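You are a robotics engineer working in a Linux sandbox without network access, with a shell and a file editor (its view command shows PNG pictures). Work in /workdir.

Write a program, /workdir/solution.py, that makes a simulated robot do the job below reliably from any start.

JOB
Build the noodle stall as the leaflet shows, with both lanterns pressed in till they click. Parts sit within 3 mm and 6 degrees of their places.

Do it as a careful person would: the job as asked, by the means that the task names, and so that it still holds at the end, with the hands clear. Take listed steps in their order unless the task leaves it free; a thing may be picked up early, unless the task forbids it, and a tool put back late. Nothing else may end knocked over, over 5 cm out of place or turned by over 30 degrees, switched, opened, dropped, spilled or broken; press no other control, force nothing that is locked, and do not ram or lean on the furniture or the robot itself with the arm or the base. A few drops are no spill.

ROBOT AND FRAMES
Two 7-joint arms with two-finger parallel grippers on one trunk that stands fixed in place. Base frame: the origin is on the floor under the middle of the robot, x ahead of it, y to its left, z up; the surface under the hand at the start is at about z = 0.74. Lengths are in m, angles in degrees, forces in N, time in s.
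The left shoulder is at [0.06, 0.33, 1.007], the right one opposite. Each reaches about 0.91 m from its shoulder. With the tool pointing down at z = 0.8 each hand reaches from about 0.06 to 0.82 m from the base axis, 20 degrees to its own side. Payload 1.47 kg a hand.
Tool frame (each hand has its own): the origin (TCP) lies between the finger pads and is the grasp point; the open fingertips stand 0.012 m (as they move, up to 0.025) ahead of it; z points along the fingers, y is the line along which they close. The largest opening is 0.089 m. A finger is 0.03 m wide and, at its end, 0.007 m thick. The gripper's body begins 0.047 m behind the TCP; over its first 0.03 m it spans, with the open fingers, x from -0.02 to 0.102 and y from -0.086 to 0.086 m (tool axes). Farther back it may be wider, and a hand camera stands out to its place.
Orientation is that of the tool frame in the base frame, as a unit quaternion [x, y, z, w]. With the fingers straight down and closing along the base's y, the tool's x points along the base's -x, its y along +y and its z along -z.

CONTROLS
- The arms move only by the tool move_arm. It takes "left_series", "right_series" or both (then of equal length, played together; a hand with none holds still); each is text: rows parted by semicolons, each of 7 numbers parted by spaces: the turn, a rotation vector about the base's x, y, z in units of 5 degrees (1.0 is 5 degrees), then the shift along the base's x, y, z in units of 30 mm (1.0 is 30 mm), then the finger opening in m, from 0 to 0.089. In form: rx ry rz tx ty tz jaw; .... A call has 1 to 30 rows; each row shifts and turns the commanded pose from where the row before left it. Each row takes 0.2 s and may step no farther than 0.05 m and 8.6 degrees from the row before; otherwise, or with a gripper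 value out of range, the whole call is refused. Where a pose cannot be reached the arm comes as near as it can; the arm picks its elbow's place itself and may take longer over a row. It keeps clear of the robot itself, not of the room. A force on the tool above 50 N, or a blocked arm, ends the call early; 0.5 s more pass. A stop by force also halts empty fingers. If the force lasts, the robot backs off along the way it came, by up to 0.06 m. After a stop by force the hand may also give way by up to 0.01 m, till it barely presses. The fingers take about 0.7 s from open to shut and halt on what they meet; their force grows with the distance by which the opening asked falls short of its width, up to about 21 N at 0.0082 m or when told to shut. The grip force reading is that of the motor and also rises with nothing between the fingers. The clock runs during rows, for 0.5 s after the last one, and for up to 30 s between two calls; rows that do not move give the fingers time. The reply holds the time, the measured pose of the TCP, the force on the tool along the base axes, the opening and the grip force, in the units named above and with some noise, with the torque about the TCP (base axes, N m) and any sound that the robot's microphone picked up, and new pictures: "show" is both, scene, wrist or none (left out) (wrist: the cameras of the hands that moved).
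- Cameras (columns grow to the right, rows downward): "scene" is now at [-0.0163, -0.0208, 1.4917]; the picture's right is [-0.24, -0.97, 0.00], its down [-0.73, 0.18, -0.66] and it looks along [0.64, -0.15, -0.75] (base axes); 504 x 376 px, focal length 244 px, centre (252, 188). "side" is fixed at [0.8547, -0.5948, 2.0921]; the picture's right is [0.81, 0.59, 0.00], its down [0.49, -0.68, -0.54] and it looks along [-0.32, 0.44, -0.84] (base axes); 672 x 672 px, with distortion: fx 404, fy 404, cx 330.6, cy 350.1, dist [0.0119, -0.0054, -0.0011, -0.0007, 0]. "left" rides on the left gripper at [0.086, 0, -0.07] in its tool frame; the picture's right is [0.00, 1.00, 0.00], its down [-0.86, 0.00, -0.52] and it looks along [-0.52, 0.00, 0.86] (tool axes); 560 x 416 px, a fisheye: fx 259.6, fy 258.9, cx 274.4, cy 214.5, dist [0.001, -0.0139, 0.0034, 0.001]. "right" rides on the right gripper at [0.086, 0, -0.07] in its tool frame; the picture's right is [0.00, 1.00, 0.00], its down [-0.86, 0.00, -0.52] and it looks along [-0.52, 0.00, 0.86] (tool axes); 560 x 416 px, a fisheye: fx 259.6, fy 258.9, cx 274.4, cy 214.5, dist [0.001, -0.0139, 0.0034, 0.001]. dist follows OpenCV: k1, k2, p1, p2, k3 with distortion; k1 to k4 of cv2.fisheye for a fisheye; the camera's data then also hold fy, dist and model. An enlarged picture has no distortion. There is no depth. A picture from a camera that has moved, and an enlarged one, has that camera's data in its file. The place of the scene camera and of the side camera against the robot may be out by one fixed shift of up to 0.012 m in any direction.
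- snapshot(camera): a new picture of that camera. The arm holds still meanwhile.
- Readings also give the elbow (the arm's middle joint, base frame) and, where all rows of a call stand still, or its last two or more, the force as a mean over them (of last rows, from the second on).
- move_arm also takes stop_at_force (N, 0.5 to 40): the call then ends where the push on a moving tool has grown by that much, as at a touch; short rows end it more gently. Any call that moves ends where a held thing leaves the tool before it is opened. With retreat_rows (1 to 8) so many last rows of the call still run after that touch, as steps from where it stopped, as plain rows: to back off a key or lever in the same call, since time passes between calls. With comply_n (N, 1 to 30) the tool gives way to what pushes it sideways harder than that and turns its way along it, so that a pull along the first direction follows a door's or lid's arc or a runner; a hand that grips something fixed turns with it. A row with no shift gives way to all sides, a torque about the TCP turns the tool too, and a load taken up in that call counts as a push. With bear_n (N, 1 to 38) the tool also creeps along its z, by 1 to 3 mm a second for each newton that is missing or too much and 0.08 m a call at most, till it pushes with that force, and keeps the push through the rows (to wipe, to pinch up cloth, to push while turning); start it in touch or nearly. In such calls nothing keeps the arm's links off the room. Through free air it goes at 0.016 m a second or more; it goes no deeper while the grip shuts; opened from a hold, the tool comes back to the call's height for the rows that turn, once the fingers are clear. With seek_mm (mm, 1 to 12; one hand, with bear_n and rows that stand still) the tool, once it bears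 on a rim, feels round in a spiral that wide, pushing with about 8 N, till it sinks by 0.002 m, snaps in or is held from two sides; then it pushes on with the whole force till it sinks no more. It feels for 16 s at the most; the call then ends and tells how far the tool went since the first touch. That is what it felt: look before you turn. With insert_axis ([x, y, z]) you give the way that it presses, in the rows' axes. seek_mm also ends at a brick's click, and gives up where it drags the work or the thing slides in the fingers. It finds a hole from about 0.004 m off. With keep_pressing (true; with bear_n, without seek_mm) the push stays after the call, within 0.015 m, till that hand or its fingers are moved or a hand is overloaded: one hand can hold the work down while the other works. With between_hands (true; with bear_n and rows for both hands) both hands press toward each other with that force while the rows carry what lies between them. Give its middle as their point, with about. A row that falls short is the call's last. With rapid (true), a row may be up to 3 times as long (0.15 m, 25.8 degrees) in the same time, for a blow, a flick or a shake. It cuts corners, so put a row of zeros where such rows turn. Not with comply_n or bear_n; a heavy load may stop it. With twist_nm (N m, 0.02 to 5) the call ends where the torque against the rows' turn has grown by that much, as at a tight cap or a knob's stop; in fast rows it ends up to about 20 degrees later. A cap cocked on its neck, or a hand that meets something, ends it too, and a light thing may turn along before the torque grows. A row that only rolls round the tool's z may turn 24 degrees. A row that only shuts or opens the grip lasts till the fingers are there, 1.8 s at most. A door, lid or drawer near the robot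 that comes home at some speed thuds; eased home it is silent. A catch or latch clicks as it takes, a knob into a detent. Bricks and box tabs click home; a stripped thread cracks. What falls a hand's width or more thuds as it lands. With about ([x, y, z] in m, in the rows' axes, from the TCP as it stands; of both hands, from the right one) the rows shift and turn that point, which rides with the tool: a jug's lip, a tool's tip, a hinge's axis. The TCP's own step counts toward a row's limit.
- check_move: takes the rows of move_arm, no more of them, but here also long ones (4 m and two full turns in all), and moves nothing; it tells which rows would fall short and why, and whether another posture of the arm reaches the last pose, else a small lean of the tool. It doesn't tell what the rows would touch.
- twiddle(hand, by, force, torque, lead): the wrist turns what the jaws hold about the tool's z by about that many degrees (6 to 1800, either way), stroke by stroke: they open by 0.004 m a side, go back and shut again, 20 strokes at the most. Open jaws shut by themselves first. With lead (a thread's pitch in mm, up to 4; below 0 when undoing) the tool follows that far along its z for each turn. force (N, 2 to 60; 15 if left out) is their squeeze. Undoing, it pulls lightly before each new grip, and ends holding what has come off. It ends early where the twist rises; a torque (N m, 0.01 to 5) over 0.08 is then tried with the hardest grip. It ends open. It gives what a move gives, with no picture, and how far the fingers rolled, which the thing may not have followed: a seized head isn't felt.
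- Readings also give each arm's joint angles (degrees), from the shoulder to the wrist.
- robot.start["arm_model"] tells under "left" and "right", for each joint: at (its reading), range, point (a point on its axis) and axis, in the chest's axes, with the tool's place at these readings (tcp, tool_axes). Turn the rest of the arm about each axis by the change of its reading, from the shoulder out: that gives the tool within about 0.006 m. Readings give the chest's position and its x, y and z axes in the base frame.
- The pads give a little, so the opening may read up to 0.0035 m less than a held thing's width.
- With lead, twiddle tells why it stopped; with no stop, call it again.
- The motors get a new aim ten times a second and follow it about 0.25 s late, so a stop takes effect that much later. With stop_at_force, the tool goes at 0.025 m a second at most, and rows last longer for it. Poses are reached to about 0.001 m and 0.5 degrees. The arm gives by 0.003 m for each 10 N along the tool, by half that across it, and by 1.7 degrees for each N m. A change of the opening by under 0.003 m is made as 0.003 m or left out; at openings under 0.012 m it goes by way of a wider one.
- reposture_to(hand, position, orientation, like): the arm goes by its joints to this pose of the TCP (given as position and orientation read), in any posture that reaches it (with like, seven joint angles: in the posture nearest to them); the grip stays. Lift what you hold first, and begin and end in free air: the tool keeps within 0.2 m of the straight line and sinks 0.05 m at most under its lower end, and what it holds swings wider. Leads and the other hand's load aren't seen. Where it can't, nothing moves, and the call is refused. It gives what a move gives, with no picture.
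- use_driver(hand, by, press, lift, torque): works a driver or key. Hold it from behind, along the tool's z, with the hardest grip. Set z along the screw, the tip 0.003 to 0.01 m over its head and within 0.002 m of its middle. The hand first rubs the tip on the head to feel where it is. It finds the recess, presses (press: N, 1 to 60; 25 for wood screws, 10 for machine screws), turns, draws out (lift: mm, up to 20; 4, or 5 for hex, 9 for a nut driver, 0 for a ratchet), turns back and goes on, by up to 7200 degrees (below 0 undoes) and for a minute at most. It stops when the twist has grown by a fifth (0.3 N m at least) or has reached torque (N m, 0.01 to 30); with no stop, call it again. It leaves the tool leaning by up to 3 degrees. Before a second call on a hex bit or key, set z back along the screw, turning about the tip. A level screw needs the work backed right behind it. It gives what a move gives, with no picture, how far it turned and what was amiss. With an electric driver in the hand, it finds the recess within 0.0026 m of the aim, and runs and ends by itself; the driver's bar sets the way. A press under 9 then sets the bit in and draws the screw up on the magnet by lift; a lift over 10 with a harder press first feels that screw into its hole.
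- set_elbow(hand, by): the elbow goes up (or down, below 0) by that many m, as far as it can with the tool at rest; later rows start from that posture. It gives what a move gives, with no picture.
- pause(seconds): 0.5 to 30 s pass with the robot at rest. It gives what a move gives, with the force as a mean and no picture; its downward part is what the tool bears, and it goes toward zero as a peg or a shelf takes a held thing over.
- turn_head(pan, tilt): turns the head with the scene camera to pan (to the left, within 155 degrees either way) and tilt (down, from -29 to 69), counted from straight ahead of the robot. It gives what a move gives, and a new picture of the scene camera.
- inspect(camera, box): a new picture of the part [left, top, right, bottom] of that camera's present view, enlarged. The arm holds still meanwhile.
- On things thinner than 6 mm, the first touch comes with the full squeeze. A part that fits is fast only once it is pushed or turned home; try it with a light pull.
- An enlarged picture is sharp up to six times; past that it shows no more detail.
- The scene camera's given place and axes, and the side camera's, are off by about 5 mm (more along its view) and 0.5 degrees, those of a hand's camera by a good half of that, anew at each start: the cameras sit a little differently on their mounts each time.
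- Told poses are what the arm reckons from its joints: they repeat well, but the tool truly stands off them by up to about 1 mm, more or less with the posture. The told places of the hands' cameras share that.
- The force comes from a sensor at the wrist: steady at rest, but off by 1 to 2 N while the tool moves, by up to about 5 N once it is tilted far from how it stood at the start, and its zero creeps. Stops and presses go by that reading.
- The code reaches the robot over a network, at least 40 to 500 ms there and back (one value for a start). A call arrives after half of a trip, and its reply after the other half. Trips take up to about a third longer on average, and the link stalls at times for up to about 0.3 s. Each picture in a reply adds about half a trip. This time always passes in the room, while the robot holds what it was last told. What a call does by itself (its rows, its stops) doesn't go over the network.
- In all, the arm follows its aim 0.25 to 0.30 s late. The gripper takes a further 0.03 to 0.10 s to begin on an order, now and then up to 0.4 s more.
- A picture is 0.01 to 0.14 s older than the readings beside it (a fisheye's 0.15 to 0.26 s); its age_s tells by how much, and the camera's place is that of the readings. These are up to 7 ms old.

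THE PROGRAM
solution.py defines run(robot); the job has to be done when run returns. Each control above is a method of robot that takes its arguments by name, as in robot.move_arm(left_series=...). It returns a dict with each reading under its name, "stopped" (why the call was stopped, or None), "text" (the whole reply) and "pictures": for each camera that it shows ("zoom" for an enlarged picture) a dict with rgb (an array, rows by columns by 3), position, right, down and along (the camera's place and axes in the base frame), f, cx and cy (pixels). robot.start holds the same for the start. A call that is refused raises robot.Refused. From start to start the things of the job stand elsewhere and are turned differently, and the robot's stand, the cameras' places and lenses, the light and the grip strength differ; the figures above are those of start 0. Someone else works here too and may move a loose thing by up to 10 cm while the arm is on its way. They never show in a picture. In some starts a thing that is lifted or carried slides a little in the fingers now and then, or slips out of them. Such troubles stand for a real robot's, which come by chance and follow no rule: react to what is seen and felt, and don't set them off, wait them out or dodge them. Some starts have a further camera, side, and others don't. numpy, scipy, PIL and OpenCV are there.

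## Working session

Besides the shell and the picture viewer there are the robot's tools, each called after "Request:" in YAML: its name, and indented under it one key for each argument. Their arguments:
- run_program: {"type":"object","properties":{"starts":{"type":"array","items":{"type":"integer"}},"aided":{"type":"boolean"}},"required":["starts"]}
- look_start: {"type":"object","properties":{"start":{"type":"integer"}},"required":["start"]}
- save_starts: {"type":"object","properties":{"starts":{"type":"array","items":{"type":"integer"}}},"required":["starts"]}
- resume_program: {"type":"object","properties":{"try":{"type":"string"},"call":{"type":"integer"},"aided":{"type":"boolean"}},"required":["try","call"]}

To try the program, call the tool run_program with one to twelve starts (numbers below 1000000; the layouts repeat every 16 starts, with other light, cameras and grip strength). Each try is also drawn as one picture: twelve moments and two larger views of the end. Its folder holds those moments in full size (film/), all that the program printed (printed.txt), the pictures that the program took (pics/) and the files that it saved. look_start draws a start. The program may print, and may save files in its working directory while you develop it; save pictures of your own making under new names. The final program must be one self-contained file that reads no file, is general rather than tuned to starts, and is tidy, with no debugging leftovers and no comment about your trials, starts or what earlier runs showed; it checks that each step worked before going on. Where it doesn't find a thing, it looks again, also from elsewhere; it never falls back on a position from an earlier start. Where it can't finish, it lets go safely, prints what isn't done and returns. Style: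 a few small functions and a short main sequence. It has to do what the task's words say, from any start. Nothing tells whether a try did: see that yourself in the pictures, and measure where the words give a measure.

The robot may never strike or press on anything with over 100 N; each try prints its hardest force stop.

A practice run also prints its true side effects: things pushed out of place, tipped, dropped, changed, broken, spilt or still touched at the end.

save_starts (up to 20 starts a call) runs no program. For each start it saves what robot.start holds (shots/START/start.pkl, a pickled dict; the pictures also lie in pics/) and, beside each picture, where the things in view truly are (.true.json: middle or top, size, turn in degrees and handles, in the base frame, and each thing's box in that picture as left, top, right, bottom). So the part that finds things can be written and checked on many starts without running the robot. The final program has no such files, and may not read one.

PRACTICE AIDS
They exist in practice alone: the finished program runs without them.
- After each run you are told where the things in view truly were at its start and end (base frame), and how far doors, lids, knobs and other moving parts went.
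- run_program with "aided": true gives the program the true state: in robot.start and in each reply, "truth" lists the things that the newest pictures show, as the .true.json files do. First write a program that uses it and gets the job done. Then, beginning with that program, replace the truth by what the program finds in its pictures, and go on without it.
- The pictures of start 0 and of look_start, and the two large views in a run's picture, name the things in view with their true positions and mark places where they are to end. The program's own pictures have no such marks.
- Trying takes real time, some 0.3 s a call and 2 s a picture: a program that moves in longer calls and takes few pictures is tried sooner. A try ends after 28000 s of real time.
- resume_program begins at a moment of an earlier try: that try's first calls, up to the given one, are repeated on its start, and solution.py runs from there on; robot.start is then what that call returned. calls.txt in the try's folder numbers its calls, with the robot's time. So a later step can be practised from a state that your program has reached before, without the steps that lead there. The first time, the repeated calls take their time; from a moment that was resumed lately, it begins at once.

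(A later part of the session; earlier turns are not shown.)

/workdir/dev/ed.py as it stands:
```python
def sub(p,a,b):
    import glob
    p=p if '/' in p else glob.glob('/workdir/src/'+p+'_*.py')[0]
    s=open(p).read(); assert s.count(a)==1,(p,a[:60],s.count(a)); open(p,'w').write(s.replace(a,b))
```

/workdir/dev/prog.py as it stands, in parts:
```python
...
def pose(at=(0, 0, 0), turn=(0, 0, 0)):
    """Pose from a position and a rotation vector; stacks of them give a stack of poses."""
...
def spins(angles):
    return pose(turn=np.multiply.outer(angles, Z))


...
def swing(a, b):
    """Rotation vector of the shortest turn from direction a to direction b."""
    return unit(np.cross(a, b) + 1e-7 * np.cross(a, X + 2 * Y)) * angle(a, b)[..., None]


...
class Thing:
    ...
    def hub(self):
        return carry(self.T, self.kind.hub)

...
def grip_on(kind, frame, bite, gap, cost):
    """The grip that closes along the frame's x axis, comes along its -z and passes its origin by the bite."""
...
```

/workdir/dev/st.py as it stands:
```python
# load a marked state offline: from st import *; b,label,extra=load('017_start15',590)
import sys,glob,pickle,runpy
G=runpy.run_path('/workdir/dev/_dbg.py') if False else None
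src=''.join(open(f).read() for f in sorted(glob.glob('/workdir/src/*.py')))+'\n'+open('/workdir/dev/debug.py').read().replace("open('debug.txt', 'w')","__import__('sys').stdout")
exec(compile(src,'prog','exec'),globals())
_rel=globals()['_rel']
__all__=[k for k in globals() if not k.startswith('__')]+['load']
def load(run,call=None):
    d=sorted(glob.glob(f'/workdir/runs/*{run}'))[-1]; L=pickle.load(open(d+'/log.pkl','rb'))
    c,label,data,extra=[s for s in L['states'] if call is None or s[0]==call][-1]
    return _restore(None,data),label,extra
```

```bash
cd /workdir/dev; cat ed.py; cat ps.py; cat sv.py; cat build.py; cat debug.py
```

```text
def sub(p,a,b):
    import glob
    p=p if '/' in p else glob.glob('/workdir/src/'+p+'_*.py')[0]
    s=open(p).read(); assert s.count(a)==1,(p,a[:60],s.count(a)); open(p,'w').write(s.replace(a,b))
# ps.py RUN...: the planner's choices through a whole build, from the state after the survey
import st; from st import *
import time,os
G=choose.__globals__; G['_say']=lambda *a:None
if os.environ.get('NOSKEW'):
    old=G['makeshift_grips']
    @lru_cache(None)
    def mg(kind): return [g for g in old(kind) if not kind.round or abs(g.pose[2,1])<0.05]
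    G['makeshift_grips']=mg
for run in sys.argv[1:]:
    d=sorted(glob.glob(f'/workdir/runs/*{run}'))[-1]; L=pickle.load(open(d+'/log.pkl','rb')); c=[s[0] for s in L['states'] if s[1]=='step'][0]
    b,_,_=load(run,c); out=[]; t=time.time()
    if any(p.T is None for p in b.parts): print(run,'missing parts'); continue
    for kind,goal in unfinished(b):
        for i in range(4):
            try: m,part=choose(b,kind,goal)
            except DeadEnd: out.append(f'{kind.name} DEAD'); break
            if m.final:
                if m.cost>12: out.append(f'{kind.name} {m.cost:.0f}')
                part.T=part.goal=goal; break
            skew=m.grip and part.kind.round and abs(m.grip.pose[2,1])>0.05
            out.append(f"[{part.kind.name} {'drag' if not m.grip else 'relay' if m.relay else 'aside'}{' SKEW' if skew else ''} {m.cost:.0f}]")
            T=m.there@inv(m.here)@part.T
            if m.grip:
                rest=min(part.kind.stages,key=lambda s:angle(s[0][2,:3],T[2,:3]))
                T=raised(T,-3)@inv(rest[0])@rest[1]
            part.T=T
    print(run,f'{time.time()-t:.0f}s',*out,flush=True)
# sv.py RUN...: redo the survey's finds offline and compare with the truth
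from rep import *
import mock,json
def truth(lay):
    L={}
    for f in glob.glob(f'/workdir/shots/{lay}/pics/*.true.json'):
        for t in json.load(open(f))['things']: L[(t['name'],*t['centre'])]=t
    return list(L.values())
NAMES={'stool':'stool','counter block':'block','gable beam':'gable','pot':'pot'}
def survey(name,show=False):
    r=Run(name); f=r.log['finds'][0]; views=[r.view(n) for n in f['views']]
    others=r.things(f['others']); b=mock.make(r.start%16); b.base.T=[t for t in others if t.kind is BASE][0].T; b.leaflet.T=([t.T for t in others if t.kind is LEAFLET]+[None])[0]
    for part,(_,rack) in zip(b.parts,PACKED): part.T=rack and b.base.T@pose(rack)
    TR=truth(r.start%16); out=[]; t0=time.time()
    for part in b.parts:
        if part.T is None:
            ok=b.find(part,views); k=part.kind
            if not ok: out.append(f'{k.name}: MISSING'); continue
            mid=carry(part.T,(k.shape.corners.min(0)+k.shape.corners.max(0))/2)
            d=min([norm(mid-np.array(t['centre'])*1000) for t in TR if NAMES.get(k.name,'?') in t['name']],default=-1)
            s=fit(Thing(k,part.T),views,b.things(part),STEADY); c=colour_fill(k.shape,part.T[None],views,[v.colours(b.things(part)) for v in views])[0]
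            out.append(f"{k.name[:5]} {s:.2f}/{c:.2f}"+(f" OFF{d:.0f}" if d>6 else ''))
    print(name,f'{time.time()-t0:.0f}s',', '.join(out),flush=True); return r,b,views
if __name__=='__main__':
    for n in sys.argv[1:]: survey(n)
import sys,glob
s=''.join(open(f).read() for f in sorted(glob.glob('/workdir/src/*.py')))
open('/workdir/dev/prog.py','w').write(s)
for extra in sys.argv[1:]: s+='\n\n'+open(f'/workdir/dev/{extra}.py').read()
open('/workdir/solution.py','w').write(s)
compile(s,'solution.py','exec'); print(len(s.splitlines()),'lines')

import runpy; runpy.run_path('/workdir/solution.py')
# ======================================================= DEVELOPMENT ONLY
import pickle, time, traceback, base64
np.set_printoptions(precision=2, suppress=True, linewidth=200)
_LOG = dict(views=[], fits=[], finds=[], states=[]); _S = dict(clock=0, t0=time.time(), bench=None, depth=0, zoom=0, calls=0)
_F = []
def _say(*a):
    if not _F: _F.append(open('debug.txt', 'w'))
    print(f"[{_S['clock']:.0f}|{_S['calls']}]", *a, file=_F[0], flush=True)
def _rel(T):
    B = _S['bench'].base.T
    T = T if B is None else inv(B) @ T
    return f"{T[:3,3].round(1)} tilt {min(angle(T[:3,2],Z),angle(T[:3,2],-Z)):.1f} yaw {np.degrees(np.arctan2(T[1,0],T[0,0])):.1f}"
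def _off(part, goal):
    G = part.aligned(goal); return f"foot {(part.T - G)[:3, 3]} rot {rotvec(part.T @ inv(G))}"
def _wrap(owner, name):
    def deco(f):
        old = owner[name] if isinstance(owner, dict) else getattr(owner, name)
        new = lambda *a, **k: f(old, *a, **k)
        owner.__setitem__(name, new) if isinstance(owner, dict) else setattr(owner, name, new)
    return deco
_G = globals()
class _Abort(BaseException): pass
class _Proxy:
    def __init__(s, r): s.r, s.start, s.Refused = r, r.start, r.Refused
    def __getattr__(s, n):
        def call(**k):
            _S['calls'] += 1
            if _S['clock'] > 2300: raise _Abort
            try: reply = getattr(s.r, n)(**k)
            except s.Refused as e: _S['text'] = f'REFUSED {e}'; _say('  REFUSED', n, str(e)[:150]); raise
            _S['clock'] = reply.get('clock', _S['clock']); _S['text'] = reply['text']; return reply
        return call
def _state(things): return [(t.kind.name, t.T.copy()) for t in things if t.T is not None]
def _slim(p): return {k: (v.shape if k == 'rgb' else np.asarray(v).tolist()) for k, v in p.items()}
def _fat(p): return dict(p, rgb=np.zeros(p['rgb']))
def _dump(b):
    arms = [{k: (_slim(v) if k == 'lens' else b.parts.index(v) if k == 'load' and v else v) for k, v in vars(a).items() if k not in ('robot', 'reply')} for a in b.arms]
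    return pickle.dumps(dict(arms=arms, busy=b.busy and b.busy.side, head=(_slim(b.head.lens), b.head.drift), base=b.base.T, leaflet=b.leaflet.T, parts=[(p.T, p.goal, p.lost) for p in b.parts], origins=[p.origin for p in b.parts], calls=_S['calls']))
def _restore(robot, data):
    d = pickle.loads(data); b = Bench.__new__(Bench); b.head, b.arms = Head.__new__(Head), []; vars(b.head).update(robot=robot, lens=_fat(d['head'][0]), drift=d['head'][1])
    b.base, b.leaflet, b.parts = Thing(BASE, d['base']), Thing(LEAFLET, d['leaflet']), [Thing(k) for k, _ in PACKED]
    for p, (T, goal, *lost) in zip(b.parts, d['parts']): p.T, p.goal, p.lost = T, goal, any(lost)
    for p, T in zip(b.parts, d.get('origins', ())): p.origin = T
    for a in d['arms']:
        arm = Arm.__new__(Arm); arm.bias = a['force']; arm.span = a['width']; arm.joints = np.array([0, 0, 0, 0, 0, 90, 0]); arm.turn_sign = 1 if a['side'] == 'right' else -1; vars(arm).update(a, robot=robot, lens=_fat(a['lens']), load=None if a['load'] is None else b.parts[a['load']]); b.arms.append(arm)
    b.busy = next((a for a in b.arms if a.side == d['busy']), None); _S.update(bench=b, calls=d['calls']); return b
def _mark(label, *extra): _LOG['states'].append((_S['calls'], label, _dump(_S['bench']), extra))
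@_wrap(Bench, '__init__')
def _(old, s, robot): _S['bench'] = s; old(s, robot)
@_wrap(Arm, 'read')
def _(old, s, reply):
    old(s, reply); s.reply = reply
    extra = [l for l in reply['text'].split('\n') if not l.startswith(('clock', 'left_', 'right_', 'chest', 'head', 'stopped')) and 'joints allow' not in l]
    if reply['stopped'] and 'as was asked' not in reply['stopped'] or extra: _say('    !', (reply['stopped'] or '').split('hand): ')[-1][:110], '|', ' / '.join(extra)[:200])
@_wrap(Arm, 'follow')
def _(old, s, path, **k):
    ok = old(s, path, **k); d = (s.T - path[-1])[:3, 3]
    if ok and not k and norm(d) > 1.8: _say('      off by', d, s.reply[s.side + '_joint angles'])
    if not ok and not k: _say('    follow failed', s.side, 'want', _rel(path[-1]), 'at', _rel(s.T), s.reply[s.side + '_joint angles'], s.force)
    return ok
@_wrap(Arm, 'reaches')
def _(old, s, path):
    r = old(s, path)
    if not r and _S.get('nr') != _S['calls'] - 1: _say('      no reach', _S.get('text', '').replace('\n', ' ')[:150])
    if not r: _S['nr'] = _S['calls']
    return r
@_wrap(Bench, 'travel')
def _(old, s, arm, *a):
    old(s, arm, *a); j = np.array(arm.reply[arm.side + '_joint angles'])
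    if arm.load or abs(j[[0, 2, 4]]).max() > 110 or j[5] < 15: _say('      joints', arm.side, j.round())
@_wrap(Arm, 'lift_elbow')
def _(old, s):
    T = s.T; j = s.reply[s.side + '_joint angles'] if hasattr(s, 'reply') else 0; old(s)
    if norm((s.T - T)[:3, 3]) > 1.5 or T is not s.T and 'reach' in s.text: _say('      elbow moved tool', (s.T - T)[:3, 3], j, s.reply[s.side + '_joint angles'])
@_wrap(Arm, 'lower')
def _(old, s, distance, force, *a):
    z = s.T[2, 3]; r = old(s, distance, force, *a)
    if r or s.load: _say(f'    lower {distance:.1f} F{force}: went {z - s.T[2, 3]:.1f} hit {r} f {s.force}', s.load and _rel(s.load.T) or '')
    return r
@_wrap(Arm, 'seek')
def _(old, s, *a):
    T = s.T; r = old(s, *a); _say('    seek', a, 'went', (s.T - T)[:3, 3], 'f', s.force, s.load and _rel(s.load.T) or ''); return r
@_wrap(Arm, 'press')
def _(old, s, *a):
    T = s.T; r = old(s, *a); _say('    press', a, 'went', (s.T - T)[:3, 3], 'f', s.force, s.load and _rel(s.load.T) or ''); return r
@_wrap(Arm, 'relax')
def _(old, s, *a):
    T, f = s.T, s.force; r = old(s, *a)
    if s.T is not T: _say('      relax from f', f, 'went', (s.T - T)[:3, 3], rotvec(s.T @ inv(T)))
@_wrap(Arm, 'grip')
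def _(old, s, w):
    old(s, w)
    if w == 0: _say('    shut', s.side, f'{s.width:.1f}', _rel(s.T), 'roll', round(s.roll), 'f', s.force)
@_wrap(Arm, 'correct')
def _(old, s, change):
    T = _S['bench'].base.T; old(s, change); d = (change @ T - T)[:3, 3]
    if norm(d) > 1.5: _say('    corrected', s.side, d, rotvec(change))
@_wrap(_G, 'enlarge')
def _(old, robot, camera, *a):
    p = old(robot, camera, *a); p['n'] = _S['zoom']; p['call'] = _S['calls']; _S['zoom'] += 1; return p
@_wrap(View, '__init__')
def _(old, s, picture, *a):
    old(s, picture, *a); s.n = picture.get('n')
    b = _S['bench']; arm = b.busy or b.arms[0]
    _LOG['views'].append(dict(picture={k: v for k, v in picture.items() if k != 'rgb'}, camera=s.T, tool=arm.T, width=[round(arm.width)]))
@_wrap(_G, 'fit')
def _(old, thing, views, others, spread, *a, **k):
    T0 = thing.T.copy(); cams = [v.T.copy() for v in views]; r = old(thing, views, others, spread, *a, **k)
    if not _S['depth']:
        _LOG['fits'].append(dict(kind=thing.kind.name, T0=T0, T=thing.T.copy(), views=[v.n for v in views], cams=cams, others=_state(others), spread=spread, a=a, k=k, r=r))
        d = carry(thing.T, thing.kind.hub) - carry(T0, thing.kind.hub)
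        if r < 0.62 or thing.kind is not BASE and (norm(d) > 0.6 or norm(rotvec(thing.T @ inv(T0))) > 1.2):
            _say(f"  fit#{len(_LOG['fits'])-1}", thing.kind.name, [v.n for v in views], f"{r:.2f}", 'moved', d.round(1), rotvec(thing.T @ inv(T0)).round(1))
    return r
@_wrap(Bench, 'find')
def _(old, s, thing, views, *a):
    others = _state(s.things(thing)); _S['depth'] += 1
    try: r = old(s, thing, views, *a)
    finally: _S['depth'] -= 1
    _LOG['finds'].append(dict(kind=thing.kind.name, T=thing.T, views=[v.n for v in views], others=others))
    _say(f"  find#{len(_LOG['finds'])-1}", thing.kind.name, views[-1].n, r and _rel(thing.T)); return r
@_wrap(_G, 'best_fit')
def _(old, *a):
    _S['depth'] += 1
    try: return old(*a)
    finally: _S['depth'] -= 1
@_wrap(Bench, 'calibrate')
def _(old, s, arm, *a):
    old(s, arm, *a); _say('calibrated', arm.side, arm.correction[:3, 3], rotvec(arm.correction), 'base', s.base.T[:3, 3], rotvec(s.base.T))
@_wrap(_G, 'build_in')
def _(old, b, kind, goal):
    _say('STEP', kind.name, _rel(goal)); _mark('step')
    try: old(b, kind, goal)
    except DeadEnd as e:
        _say('  DEADEND', e); print('DEADEND', e)
        if b.busy and b.busy.load or not _G.get('_GO_ON'): raise
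        _S['skipped'] = _S.get('skipped', 0) + 1
        if _S['skipped'] > 2: raise
    for part in b.parts:
        if part.goal is goal: _say('  DONE', kind.name, _off(Thing(kind, _LOG['fits'][-1]['T']), goal))
@_wrap(_G, 'insert')
def _(old, b, arm, seat, *a):
    _mark('insert', seat); return old(b, arm, seat, *a)
@_wrap(_G, 'back_off')
def _(old, b, *a):
    old(b, *a); _mark('mishap')
@_wrap(_G, 'choose')
def _(old, *a):
    t = time.time(); m, part = old(*a)
    if m.cost > 9 or not m.final: _say('  plan', part.kind.name, _rel(part.T), f'cost {m.cost:.1f} final {m.final} {time.time() - t:.0f}s')
    return m, part
@_wrap(Arm, 'untwist')
def _(old, s):
    j = s.joints; old(s); _say('      untwist', s.side, j.round(), s.joints.round())
@_wrap(_G, 'sight')
def _(old, b, arm, seat):
    r = old(b, arm, seat); _say('  sight', _off(arm.load, r), '| seat', (r - seat)[:3, 3] if arm.load.kind.bearer else ''); return r
@_wrap(Trouble, '__init__')
def _(old, s, *a):
    old(s, *a); _say('  TROUBLE', *a); _S['troubles'] = _S.get('troubles', 0) + 1
    if _S['troubles'] > 7: raise _Abort
@_wrap(_G, 'run')
def _(old, robot):
    try: (_G.get('_resumed') or old)(_Proxy(robot))
    except (Trouble, DeadEnd) as e: print("ENDED", e)
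    except _Abort: print("ABORTED")
    except Exception: print(traceback.format_exc()[-900:])
    finally:
        _LOG['end'] = _state(_S['bench'].things()) if _S['bench'].base.T is not None else []
        pickle.dump(_LOG, open('log.pkl', 'wb')); _say('end', f"{time.time()-_S['t0']:.0f}s real")
```

```bash
cd /workdir/dev; python3 - <<'E'
from ed import sub
sub('e','''    grips = []
    for (y, z, across), pitch, flip in product([(0, kind.hub[2], X), *kind.holds], range(-180, 180, 15), (0, 180)):
        for bite, skew in product((8, 4, 2), (0, -25, 25)) if kind.round else product((8, 4, 2, 0, -1.5), [0]):
            frame = pose((0, y, z), swing(X, across)) @ pose(turn=pitch * X) @ spins(flip + skew)
            grips.append(grip_on(kind, frame, bite, 3, 1 + 6 / max(bite, 1.5) + abs(skew) / 10))
''','''    grips, holds = [], [(0, kind.hub[2], X), *kind.holds]
    bites = (8, 4, 2) if kind.round else (8, 4, 2, 0, -1.5)
    for (y, z, across), pitch, flip, bite in product(holds, range(-180, 180, 15), (0, 180), bites):
        frame = pose((0, y, z), swing(X, across)) @ pose(turn=pitch * X) @ spins(flip)
        grips.append(grip_on(kind, frame, bite, 3, 1 + 6 / max(bite, 1.5)))
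''')
E
python3 build.py debug; ls ../runs | tr '\n' ' '; cat rep.py | head -40
```

```text
1893 lines
002_start15 003_start15 004_start5 005_start5 006_start15 007_start5 008_start5 009_start0 009_start12 009_start2 009_start5 010_start12 010_start2 011_start3 012_start0 012_start12 012_start3 012_start7 013_start15 014_start15 015_start15 016_start15 016_start5 017_start15 018_start15 019_start15 020_start15 021_start15 022_start15 023_start16 023_start17 023_start18 023_start19 024_start18 024_start20 024_start21 024_start22 025_start18 025_start21 026_start24 026_start25 026_start26 026_start27 027_start24 028_start24 029_start32 029_start33 029_start35 029_start36 030_start36 import sys,glob,pickle,time,re; sys.path.insert(0,'/workdir/dev')
import prog as P; from prog import *; from show import *
from PIL import Image
np.set_printoptions(precision=2,suppress=True,linewidth=200)
PL=[(465,-152),(365,-52),(415,-2),(315,-52),(415,-152),(265,-202),(365,-152),(415,-102),(415,-102),(365,-102),(265,-202),(365,-202),(365,-152),(415,-152),(315,-102),(415,-52)]
KINDS={k.name:k for k in vars(P).values() if isinstance(k,Kind)}; KINDS['base']=BASE
class R: pass
class Run:
    def __init__(s,name):
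        s.dir=sorted(glob.glob(f'/workdir/runs/*{name}'))[-1]; s.log=pickle.load(open(s.dir+'/log.pkl','rb')); s.start=int(s.dir.split('start')[-1])
        s.files=sorted(glob.glob(s.dir+'/pics/*zoom.png'),key=lambda f:int(re.findall(r'(\d+)_zoom',f)[0])); s.v={v['picture']['n']:v for v in s.log['views']}; s.files=s.files[len(s.files)-len(s.v):]
        s.true=pose((*(np.array(PL[s.start%16])+(210.2,-4.7)),767))
    def view(s,n,corr=None):
        v=s.v[n]; p=dict(v['picture'],rgb=np.array(Image.open(s.files[n]).convert('RGB')))
        w=v['width'][0] if v['width'] else 60
        return View(p,v['camera'] if 'camera' in v else camera_pose(p)@v['correction'],[Thing(gripper(w,w),v['tool'])] if v['tool'] is not None else [])
    def things(s,L): return [Thing(KINDS[n],T) for n,T in L]
    def fit(s,i):
        f=s.log['fits'][i]; views=[s.view(n) for n in f['views']]
        for v,c in zip(views,f['cams']): v.T=c
        return f,Thing(KINDS[f['kind']],f['T0']),views,s.things(f['others'])
```

```bash
cd /workdir/dev; export OMP_NUM_THREADS=1 OPENBLAS_NUM_THREADS=1; (timeout 560 python3 sv.py 029_start32 023_start17 024_start18 023_start19 024_start20 024_start21 012_start7 > o1.txt 2>&1 &) ; timeout 560 python3 sv.py 024_start22 026_start24 026_start25 026_start26 026_start27 012_start12 016_start15 > o2.txt 2>&1; sleep 5; cat o1.txt o2.txt
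```

```text
029_start32 41s roof 0.89/0.54, count 0.93/0.54, gable 0.87/0.61, gable 0.82/0.65, lante 0.85/0.67, lante 0.83/0.62, stool 0.88/0.57, stool 0.89/0.48, stool 0.82/0.55, pot 0.84/0.47
023_start17 44s roof 0.91/0.68, count 0.98/0.53, gable 0.82/0.58, gable 0.80/0.52, lante 0.72/0.62, lante 0.68/0.55, stool 0.89/0.61, stool 0.84/0.56, stool 0.87/0.50, pot 0.95/0.53
Traceback (most recent call last):
  File "/workdir/dev/sv.py", line 25, in <module>
    for n in sys.argv[1:]: survey(n)
                           ~~~~~~^^^
  File "/workdir/dev/sv.py", line 11, in survey
    r=Run(name); f=r.log['finds'][0]; views=[r.view(n) for n in f['views']]
                   ~~~~~~~~~~~~~~^^^
IndexError: list index out of range
024_start22 37s roof 0.90/0.56, count 0.96/0.52, gable 0.82/0.61, gable 0.77/0.63, lante 0.79/0.70, lante 0.68/0.68, stool 0.90/0.60, stool 0.93/0.46, stool 0.82/0.45, pot 0.67/0.51
026_start24 47s roof 0.86/0.66, count 0.96/0.52, gable 0.77/0.59, gable 0.75/0.56, lante 0.78/0.65, lante 0.68/0.65, stool 0.88/0.59, stool 0.78/0.49, stool 0.73/0.42, pot 0.85/0.44
026_start25 44s roof 0.86/0.64, count 0.93/0.57, gable 0.70/0.68, gable 0.64/0.64, lante 0.65/0.68, lante 0.64/0.60, stool 0.81/0.52, stool 0.79/0.54, stool 0.84/0.47, pot 0.86/0.47
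026_start26 42s roof 0.87/0.68, count 0.96/0.66, gable 0.87/0.64, gable 0.78/0.64, lante 0.85/0.65, lante 0.73/0.68, stool 0.87/0.56, stool 0.88/0.51, stool 0.81/0.50, pot 0.93/0.46
026_start27 42s roof 0.86/0.58, count 0.95/0.56, gable 0.78/0.68, gable 0.70/0.65, lante 0.82/0.68, lante 0.74/0.71, stool 0.81/0.62, stool 0.83/0.54, stool 0.85/0.29, pot 0.88/0.50
012_start12 39s roof 0.77/0.60, count 0.96/0.57, gable 0.79/0.58, gable 0.70/0.64, lante 0.72/0.59, lante 0.80/0.44, stool 0.82/0.58, stool 0.78/0.55, stool 0.79/0.47, pot 0.77/0.49
016_start15 36s roof 0.95/0.61, count 0.96/0.66, gable 0.85/0.69, gable 0.82/0.67, lante 0.80/0.59, lante 0.69/0.69, stool 0.81/0.58, stool 0.83/0.51, stool 0.85/0.48, pot 0.94/0.45
```

Request:
run_program:
  starts: [44,45,46,47]

```text
start 44: the program ran to its end; ended at 1208 s after 840 calls; force stops 0; side effects: none; picture: runs/031_start44/film.png
truly, at the start (base frame, m): stall post middle [0.63, -0.322, 0.817], turned -90.0 degrees; stall post middle [0.63, -0.382, 0.817], turned -90.0 degrees; stall post middle [0.63, -0.442, 0.817], turned -90.0 degrees; stall post middle [0.63, -0.502, 0.817], turned -90.0 degrees; peg stool middle [0.663, -0.343, 0.77], turned -86.0 degrees; peg stool middle [0.581, -0.342, 0.77], turned 70.0 degrees; peg stool middle [0.443, -0.547, 0.77], turned -152.0 degrees; menu wall middle [0.46, 0.143, 0.803], turned -90.0 degrees; window wall middle [0.412, 0.193, 0.788], turned -90.0 degrees; window wall middle [0.412, 0.093, 0.788], turned -90.0 degrees; counter block middle [0.417, -0.183, 0.775], turned 93.0 degrees; counter plank middle [0.365, -0.152, 0.762], turned -90.0 degrees; noodle pot middle [0.312, -0.287, 0.751], turned 87.0 degrees; gable beam middle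 [0.515, -0.382, 0.774], turned 0.0 degrees; gable beam middle [0.465, -0.382, 0.774], turned 0.0 degrees; shop curtain middle [0.412, -0.427, 0.77], turned -90.0 degrees
truly, at the end (base frame, m): stall post middle [0.527, -0.077, 0.823], turned -57.0 degrees; stall post middle [0.623, -0.077, 0.823], turned -62.0 degrees; stall post middle [0.527, -0.237, 0.823], turned -75.0 degrees; stall post middle [0.623, -0.237, 0.823], turned -58.0 degrees; peg stool middle [0.488, -0.203, 0.776], turned -58.0 degrees; peg stool middle [0.488, -0.111, 0.776], turned 45.0 degrees; peg stool middle [0.488, -0.157, 0.776], turned -106.0 degrees; menu wall middle [0.623, -0.157, 0.809], turned -90.0 degrees; window wall middle [0.581, -0.237, 0.794], turned -180.0 degrees; window wall middle [0.58, -0.077, 0.794], turned -180.0 degrees; counter block middle [0.527, -0.158, 0.781], turned 90.0 degrees; counter plank middle [0.527, -0.157, 0.81], turned -90.0 degrees; noodle pot middle [0.527, -0.156, 0.822], turned 102.0 degrees; gable beam middle [0.575, -0.077, 0.904], turned 90.0 degrees; gable beam middle [0.576, -0.237, 0.904], turned 90.0 degrees; shop curtain middle [0.516, -0.157, 0.876], turned -90.0 degrees
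The stall is built.

start 45: the program ran to its end; ended at 1581 s after 920 calls; force stops 0; side effects: none; picture: runs/031_start45/film.png
truly, at the start (base frame, m): stall post middle [0.68, -0.322, 0.817], turned -90.0 degrees; stall post middle [0.68, -0.382, 0.817], turned -90.0 degrees; stall post middle [0.68, -0.442, 0.817], turned -90.0 degrees; stall post middle [0.68, -0.502, 0.817], turned -90.0 degrees; peg stool middle [0.62, -0.322, 0.77], turned -90.0 degrees; peg stool middle [0.845, -0.473, 0.761], turned -86.0 degrees; peg stool middle [0.489, -0.573, 0.77], turned -162.0 degrees; menu wall middle [0.51, 0.143, 0.803], turned -90.0 degrees; window wall middle [0.462, 0.193, 0.788], turned -90.0 degrees; window wall middle [0.462, 0.093, 0.788], turned -90.0 degrees; counter block middle [0.594, -0.282, 0.775], turned -179.0 degrees; counter plank middle [0.415, -0.152, 0.762], turned -90.0 degrees; noodle pot middle [0.429, -0.365, 0.764], turned -146.0 degrees; gable beam middle [0.565, -0.382, 0.774], turned 0.0 degrees; gable beam middle [0.417, -0.517, 0.774], turned 4.0 degrees; shop curtain middle [0.462, -0.427, 0.77], turned -90.0 degrees
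truly, at the end (base frame, m): stall post middle [0.578, -0.076, 0.823], turned -60.0 degrees; stall post middle [0.674, -0.237, 0.823], turned -78.0 degrees; stall post middle [0.674, -0.076, 0.823], turned -60.0 degrees; stall post middle [0.578, -0.237, 0.823], turned -59.0 degrees; peg stool middle [0.539, -0.111, 0.776], turned -155.0 degrees; peg stool middle [0.539, -0.203, 0.776], turned 148.0 degrees; peg stool middle [0.539, -0.156, 0.776], turned -115.0 degrees; menu wall middle [0.674, -0.157, 0.809], turned -90.0 degrees; window wall middle [0.631, -0.076, 0.794], turned -180.0 degrees; window wall middle [0.631, -0.237, 0.794], turned -180.0 degrees; counter block middle [0.578, -0.156, 0.781], turned -90.0 degrees; counter plank middle [0.579, -0.156, 0.81], turned -90.0 degrees; noodle pot middle [0.579, -0.156, 0.822], turned -90.0 degrees; gable beam middle [0.626, -0.076, 0.904], turned 90.0 degrees; gable beam middle [0.627, -0.237, 0.904], turned 90.0 degrees; shop curtain middle [0.567, -0.157, 0.876], turned -90.0 degrees
Trying again: the lantern slipped out of the fingers.
Trying again: the right arm did not get through.
The stall is built.

start 46: the program ran to its end; ended at 1772 s after 977 calls; force stops 0; side effects: none; picture: runs/031_start46/film.png
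truly, at the start (base frame, m): stall post middle [0.58, -0.272, 0.817], turned -90.0 degrees; stall post middle [0.58, -0.332, 0.817], turned -90.0 degrees; stall post middle [0.58, -0.392, 0.817], turned -90.0 degrees; stall post middle [0.58, -0.452, 0.817], turned -90.0 degrees; peg stool middle [0.696, -0.373, 0.761], turned 110.0 degrees; peg stool middle [0.516, -0.287, 0.77], turned 10.0 degrees; peg stool middle [0.418, -0.469, 0.77], turned 64.0 degrees; menu wall middle [0.41, 0.193, 0.803], turned -90.0 degrees; window wall middle [0.362, 0.243, 0.788], turned -90.0 degrees; window wall middle [0.362, 0.143, 0.788], turned -90.0 degrees; counter block middle [0.348, 0.062, 0.775], turned -171.0 degrees; counter plank middle [0.315, -0.102, 0.762], turned -90.0 degrees; noodle pot middle [0.294, -0.253, 0.764], turned -58.0 degrees; gable beam middle [0.309, -0.358, 0.774], turned 170.0 degrees; gable beam middle [0.417, -0.316, 0.774], turned 166.0 degrees; shop curtain middle [0.362, -0.377, 0.77], turned -90.0 degrees
truly, at the end (base frame, m): stall post middle [0.477, -0.027, 0.823], turned -57.0 degrees; stall post middle [0.572, -0.188, 0.823], turned -77.0 degrees; stall post middle [0.476, -0.187, 0.823], turned -55.0 degrees; stall post middle [0.573, -0.027, 0.823], turned -42.0 degrees; peg stool middle [0.437, -0.062, 0.776], turned 163.0 degrees; peg stool middle [0.437, -0.153, 0.776], turned 49.0 degrees; peg stool middle [0.438, -0.107, 0.776], turned 112.0 degrees; menu wall middle [0.572, -0.109, 0.809], turned -90.0 degrees; window wall middle [0.528, -0.188, 0.794], turned 179.0 degrees; window wall middle [0.53, -0.028, 0.794], turned 180.0 degrees; counter block middle [0.477, -0.108, 0.781], turned 90.0 degrees; counter plank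 middle [0.477, -0.107, 0.81], turned -90.0 degrees; noodle pot middle [0.476, -0.106, 0.822], turned -34.0 degrees; gable beam middle [0.524, -0.188, 0.904], turned -91.0 degrees; gable beam middle [0.525, -0.026, 0.904], turned -89.0 degrees; shop curtain middle [0.465, -0.108, 0.876], turned -90.0 degrees
Trying again: the counter block slipped out of the fingers.
Trying again: the sign does not go in.
The stall is built.

start 47: the program ran to its end; ended at 1412 s after 835 calls; force stops 0; side effects: none; picture: runs/031_start47/film.png
truly, at the start (base frame, m): stall post middle [0.68, -0.222, 0.817], turned -90.0 degrees; stall post middle [0.68, -0.282, 0.817], turned -90.0 degrees; stall post middle [0.68, -0.342, 0.817], turned -90.0 degrees; stall post middle [0.68, -0.402, 0.817], turned -90.0 degrees; peg stool middle [0.745, -0.338, 0.761], turned -36.0 degrees; peg stool middle [0.639, -0.276, 0.77], turned 153.0 degrees; peg stool middle [0.434, -0.338, 0.77], turned 0.0 degrees; menu wall middle [0.51, 0.243, 0.803], turned -90.0 degrees; window wall middle [0.462, 0.293, 0.788], turned -90.0 degrees; window wall middle [0.462, 0.193, 0.788], turned -90.0 degrees; counter block middle [0.474, -0.052, 0.775], turned -90.0 degrees; counter plank middle [0.415, -0.052, 0.762], turned -90.0 degrees; noodle pot middle [0.435, 0.107, 0.764], turned 122.0 degrees; gable beam middle [0.565, -0.282, 0.774], turned 0.0 degrees; gable beam middle [0.515, -0.282, 0.774], turned 0.0 degrees; shop curtain middle [0.462, -0.327, 0.77], turned -90.0 degrees
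truly, at the end (base frame, m): stall post middle [0.577, -0.137, 0.823], turned -77.0 degrees; stall post middle [0.673, 0.023, 0.823], turned -76.0 degrees; stall post middle [0.577, 0.023, 0.823], turned -61.0 degrees; stall post middle [0.673, -0.137, 0.823], turned -60.0 degrees; peg stool middle [0.538, -0.011, 0.776], turned 73.0 degrees; peg stool middle [0.538, -0.103, 0.776], turned 172.0 degrees; peg stool middle [0.538, -0.057, 0.776], turned 22.0 degrees; menu wall middle [0.673, -0.057, 0.809], turned -90.0 degrees; window wall middle [0.63, 0.023, 0.794], turned -180.0 degrees; window wall middle [0.63, -0.137, 0.794], turned -180.0 degrees; counter block middle [0.578, -0.057, 0.781], turned -90.0 degrees; counter plank middle [0.577, -0.057, 0.81], turned -90.0 degrees; noodle pot middle [0.577, -0.058, 0.822], turned 92.0 degrees; gable beam middle [0.626, 0.023, 0.904], turned 90.0 degrees; gable beam middle [0.626, -0.137, 0.904], turned 90.0 degrees; shop curtain middle [0.566, -0.057, 0.876], turned -90.0 degrees
The stall is built.
```

```bash
cd /workdir/runs; grep -n -B12 -A25 TROUBLE 031_start45/debug.txt | cut -c1-190 | head -120
```

```text
199-[936|564]       relax from f [-1.3  0.7  6.5] went [-0.7 -0.7 -0.1] [ 0.07 -0.12  0.07]
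200-[936|564]     press (7,) went [-0.4 -1.  -0.4] f [-0.4  1.3  1.3] [-87.   85.2  -5.3] tilt 0.7 yaw -22.3
201-[938|569]   fit#281 base [226] 0.26 moved [-0. -0. -0.] [-0. -0.  0.]
202-[938|569]   fit#282 lantern [223, 224, 225] 0.67 moved [-0.  -0.1 -0.6] [ 0.5  1.  -0.9]
203-[938|569]   fit#283 lantern [223, 224, 225] 0.66 moved [-0.   0.   0.1] [ 0.1 -0.  -1.3]
204-[938|569]   fit#284 lantern [224, 225] 0.59 moved [-0.  -0.1 -0.6] [ 0.5  1.  -0.6]
205-[938|569]   fit#286 lantern [224, 225] 0.61 moved [ 0.  -0.1 -0.6] [ 0.7  0.9 -0.1]
206-[938|569]   sight foot [-0.76 -0.04 19.75] rot [0.32 0.26 0.  ] | seat 
207-[947|574]     lower 21.0 F6: went 0.7 hit True f [-0.4  0.8  1.3] [-86.4  85.8   4.9] tilt 0.4 yaw -23.0
208-[953|578]       relax from f [-0.7  0.1  6.4] went [-0.3 -0.5  0.4] [0.05 0.42 0.1 ]
209-[953|578]     press (7,) went [-0.5  0.3  0. ] f [-0.9  0.5  1.4] [-87.   85.9   4.8] tilt 0.5 yaw -23.0
210-[955|579]     ! the held thing left the tool; the commanded pose is now the measured one | the right tool went since the first touch: [-0.0013, -0.0002, -0.0052]
211:[955|579]   TROUBLE the lantern slipped out of the fingers
212-[971|584]   find#10 lantern 227 [-146.1   23.3   -0.4] tilt 79.1 yaw 32.0
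213-[971|584]   plan lantern [-128.5 -384.6  -14.2] tilt 81.6 yaw 58.6 cost 16.3 final False 33s
214-[995|586]       off by [-2.46  0.11 -1.16] [-20.2, 15.5, -5.1, 125.6, 13.0, 33.3, -51.3]
215-[995|587]   fit#288 lantern [228] 0.64 moved [-2.7  0.2  1.1] [ 0.1 -0.4  0.4]
216-[995|587]   fit#290 lantern [228] 0.64 moved [-2.6  0.2  1.2] [ 0.3 -0.4  0.4]
217-[1003|592]     shut right 10.8 [-105.7 -377.6   12.8] tilt 9.1 yaw 16.3 roll -55 f [0.  0.9 0.4]
218-[1012|595]       joints right [  2.  19. -22. 126.  -1.  35.  79.]
219-[1015|597]     lower 16.0 F6: went 16.0 hit False f [0.1 1.  0.2] [-111.8 -330.1   -7.7] tilt 82.5 yaw -51.0
220-[1018|598]     lower 12.0 F4: went 6.2 hit True f [0.2 0.9 0.7] [-111.6 -330.   -13.9] tilt 82.5 yaw -51.0
221-[1028|605]   find#11 lantern 229 [-112.3 -330.2  -13.2] tilt 82.6 yaw -49.3
222-[1040|609]   fit#292 lantern [230] 0.57 moved [-0.9  0.6  0.4] [-0.6 -0.  -1.5]
223-[1040|609]   fit#293 lantern [230] 0.58 moved [-0.  0.  0.] [-0.2  0.  -0. ]
224-[1040|609]   fit#294 lantern [230] 0.58 moved [-0.9  0.7  0.4] [-0.9  0.1 -1.5]
225-[1040|609]   fit#295 lantern [230] 0.59 moved [-0.  0.  0.] [-0.  0. -0.]
226-[1048|613]     shut right 22.4 [-120.2 -397.1   14.8] tilt 21.8 yaw 83.1 roll -137 f [0.6 1.1 0.1]
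227-[1064|617]       off by [ 1.75  0.41 -0.87] [35.3, 23.0, 14.4, 121.9, -83.6, 63.7, -41.1]
228-[1064|617]       joints right [ 35.  23.  14. 122. -84.  64. -41.]
229-[1064|621]   fit#298 base [234] 0.46 moved [ 0.1 -0.2 -0. ] [ 0.  -0.  -0.1]
230-[1064|621]   fit#299 lantern [231, 232, 233] 0.81 moved [ 1.2 -0.9  0.3] [ 0.3  0.  -0. ]
231-[1064|621]   sight foot [ 3.49  0.16 26.21] rot [ 0.18  0.11 -0.01] | seat 
232-[1072|623]     lower 21.0 F6: went 15.9 hit True f [-0.6  0.4  1.3] [-87.1  86.8  -9.8] tilt 0.2 yaw -22.4
233-[1074|624]     !  | heard: snap
234-[1078|628]       relax from f [-1.6 -0.2 21.6] went [-1.2 -0.6  0.1] [0.03 1.01 0.4 ]
235-[1078|628]     press (25,) went [-0.1  -0.29 -5.4 ] f [-0.5  1.   3.3] [-85.   84.5 -14.3] tilt 2.2 yaw -22.5
236-[1084|636]   fit#303 base [238] 0.42 moved [ 0.1 -0.2  0. ] [ 0.  -0.  -0.1]
--
311-[1392|804]   sight foot [-0.5   0.2  25.95] rot [ 0.07  0.66 -0.26] | seat [-0.15  0.08  0.34]
312-[1404|809]     lower 19.0 F6: went 14.0 hit True f [-0.1  1.   0.9] [-59.5  -0.   89. ] tilt 0.1 yaw -0.1
313-[1404|813]   fit#384 gable beam [289, 290, 291, 292] 0.85 moved [ 1.2 -0.1 -0.1] [-0.5 -0.2  0.2]
314-[1404|813]   sight foot [ 0.27 -0.31  0.36] rot [-0.04 -0.16  0.  ] | seat [0.52 0.22 0.34]
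315-[1413|821]   DONE curtain foot [ 0.96 -0.16  0.82] rot [-0.03 -0.37  0.05]
316-[1413|821] STEP roof [ -0.   0. 133.] tilt 0.0 yaw -0.0
317-[1420|824]   fit#390 roof [297] 1.00 moved [ 3.2 -0.9 -0.9] [ 1.5  1.2 -0.9]
318-[1422|826]       off by [0.04 1.55 1.12] [21.5, 57.7, 21.9, 48.4, -8.6, 71.5, 123.4]
319-[1432|831]     shut right 14.0 [ 25.8 231.4  38.9] tilt 11.1 yaw -88.3 roll 124 f [0.2 1.2 0. ]
320-[1434|833]       no reach right hand would fall short: row 1 (row 1: the arm is stretched; short by 0.012 m and 0.0 degrees; another posture of the arm reaches the last pose)
321-[1439|839]     !  | right hand out of reach, approached as far as the arm can: row 7 (row 7: the arm is stretched; short by 0.01 m and 0.0 degrees)
322-[1439|839]     follow failed right want [ -0.   -2.6 223.9] tilt 9.9 yaw -90.0 at [ 23.9 230.7 191.4] tilt 11.1 yaw -88.3 [27.2, 65.4, 21.2, 19.8, -9.2, 91.2, 123.1] [ 0.2  0.7 -0.8]
323:[1439|839]   TROUBLE the right arm did not get through
324-[1440|840]     !  | right hand out of reach, approached as far as the arm can: row 2 (row 2: the arm is stretched; short by 0.005 m and 0.0 degrees)
325-[1440|840]     follow failed right want [ 23.9 230.8 221.4] tilt 11.1 yaw -88.3 at [ 23.3 229.8 196.2] tilt 11.1 yaw -88.3 [26.4, 60.9, 18.0, 27.2, -5.7, 88.0, 122.8] [-0.1  0.8 -1.1]
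326-[1444|842]       joints right [ 26.  56.  11.  47.   1.  73. 120.]
327-[1449|844]     lower 79.4 F6: went 80.3 hit False f [ 0.   1.  -0.6] [ 24.9 235.3 -13.2] tilt 1.7 yaw 1.9
328-[1452|845]     lower 12.0 F4: went 5.5 hit True f [0.5 1.3 0.5] [ 25.1 234.9 -18.7] tilt 1.6 yaw 1.9
329-[1469|852]   find#13 roof 298 [ 26.4 234.9 -19.5] tilt 2.1 yaw 1.8
330-[1481|854]       off by [ 0.73  1.32 -1.37] [5.1, 59.4, 43.0, 63.1, -19.3, 58.3, -54.9]
331-[1482|856]   fit#392 roof [299] 0.99 moved [-0.9  0.4 -0.1] [-0.6  0.  -0.1]
332-[1490|860]     shut right 14.0 [ 28.  227.5  40.9] tilt 20.4 yaw 91.0 roll -62 f [0.2 0.7 0. ]
333-[1498|863]       joints right [-15.  22.  30.  90.   9.  67. -80.]
334-[1498|865]   fit#394 base [300, 301] 0.00 moved [0. 0. 0.] [-0.  0.  0.]
335-[1498|867]   fit#397 roof [300, 301, 302, 303] 0.83 moved [ 0.5 -0.5  1.3] [ 0.5  0.4 -0. ]
336-[1498|867]   fit#399 gable beam [300, 301, 302, 303] 0.89 moved [-0.1 -0.6  0.1] [ 0.   0.  -0.4]
337-[1498|867]   fit#400 gable beam [300, 301, 302, 303] 0.79 moved [ 0.8  0.3 -0.1] [-0.3  0.3  0. ]
338-[1498|867]   sight foot [-1.97 -1.22 34.32] rot [ 0.29  0.58 -0.45] | seat [ 0.87 -0.    0.32]
339-[1512|872]     lower 27.0 F6: went 22.8 hit True f [0.  0.7 0.7] [  1.7   0.5 134.1] tilt 0.3 yaw 0.3
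340-[1512|874]   fit#401 base [304, 305] 0.00 moved [0. 0. 0.] [-0.  0.  0.]
341-[1512|876]   sight foot [0.55 0.01 1.22] rot [-0.   -0.58  0.08] | seat [1.37 0.12 0.28]
342-[1520|882]   fit#408 base [308, 309] 0.00 moved [0. 0. 0.] [-0.  0.  0.]
343-[1520|884]   fit#411 roof [308, 309, 310, 311] 0.82 moved [-1.7 -0.3 -0.7] [ 0.1 -0.2 -0.1]
344-[1520|884]   DONE roof foot [ 0.33 -0.08  0.76] rot [ 0.08 -0.77  0.11]
345-[1520|884] STEP sign [ -0.    0.  173.3] tilt 0.0 yaw -0.0
346-[1528|887]   fit#412 sign [312] 0.92 moved [-0.7  0.1 -1.1] [-0.1 -0.1 -0.1]
347-[1536|891]     shut right 4.0 [-211.9  300.1   25.9] tilt 0.3 yaw 90.1 roll -23 f [-0.1  0.6  0. ]
348-[1545|894]       joints right [ -1.  25.  24.  79. -10.  78. -67.]
```

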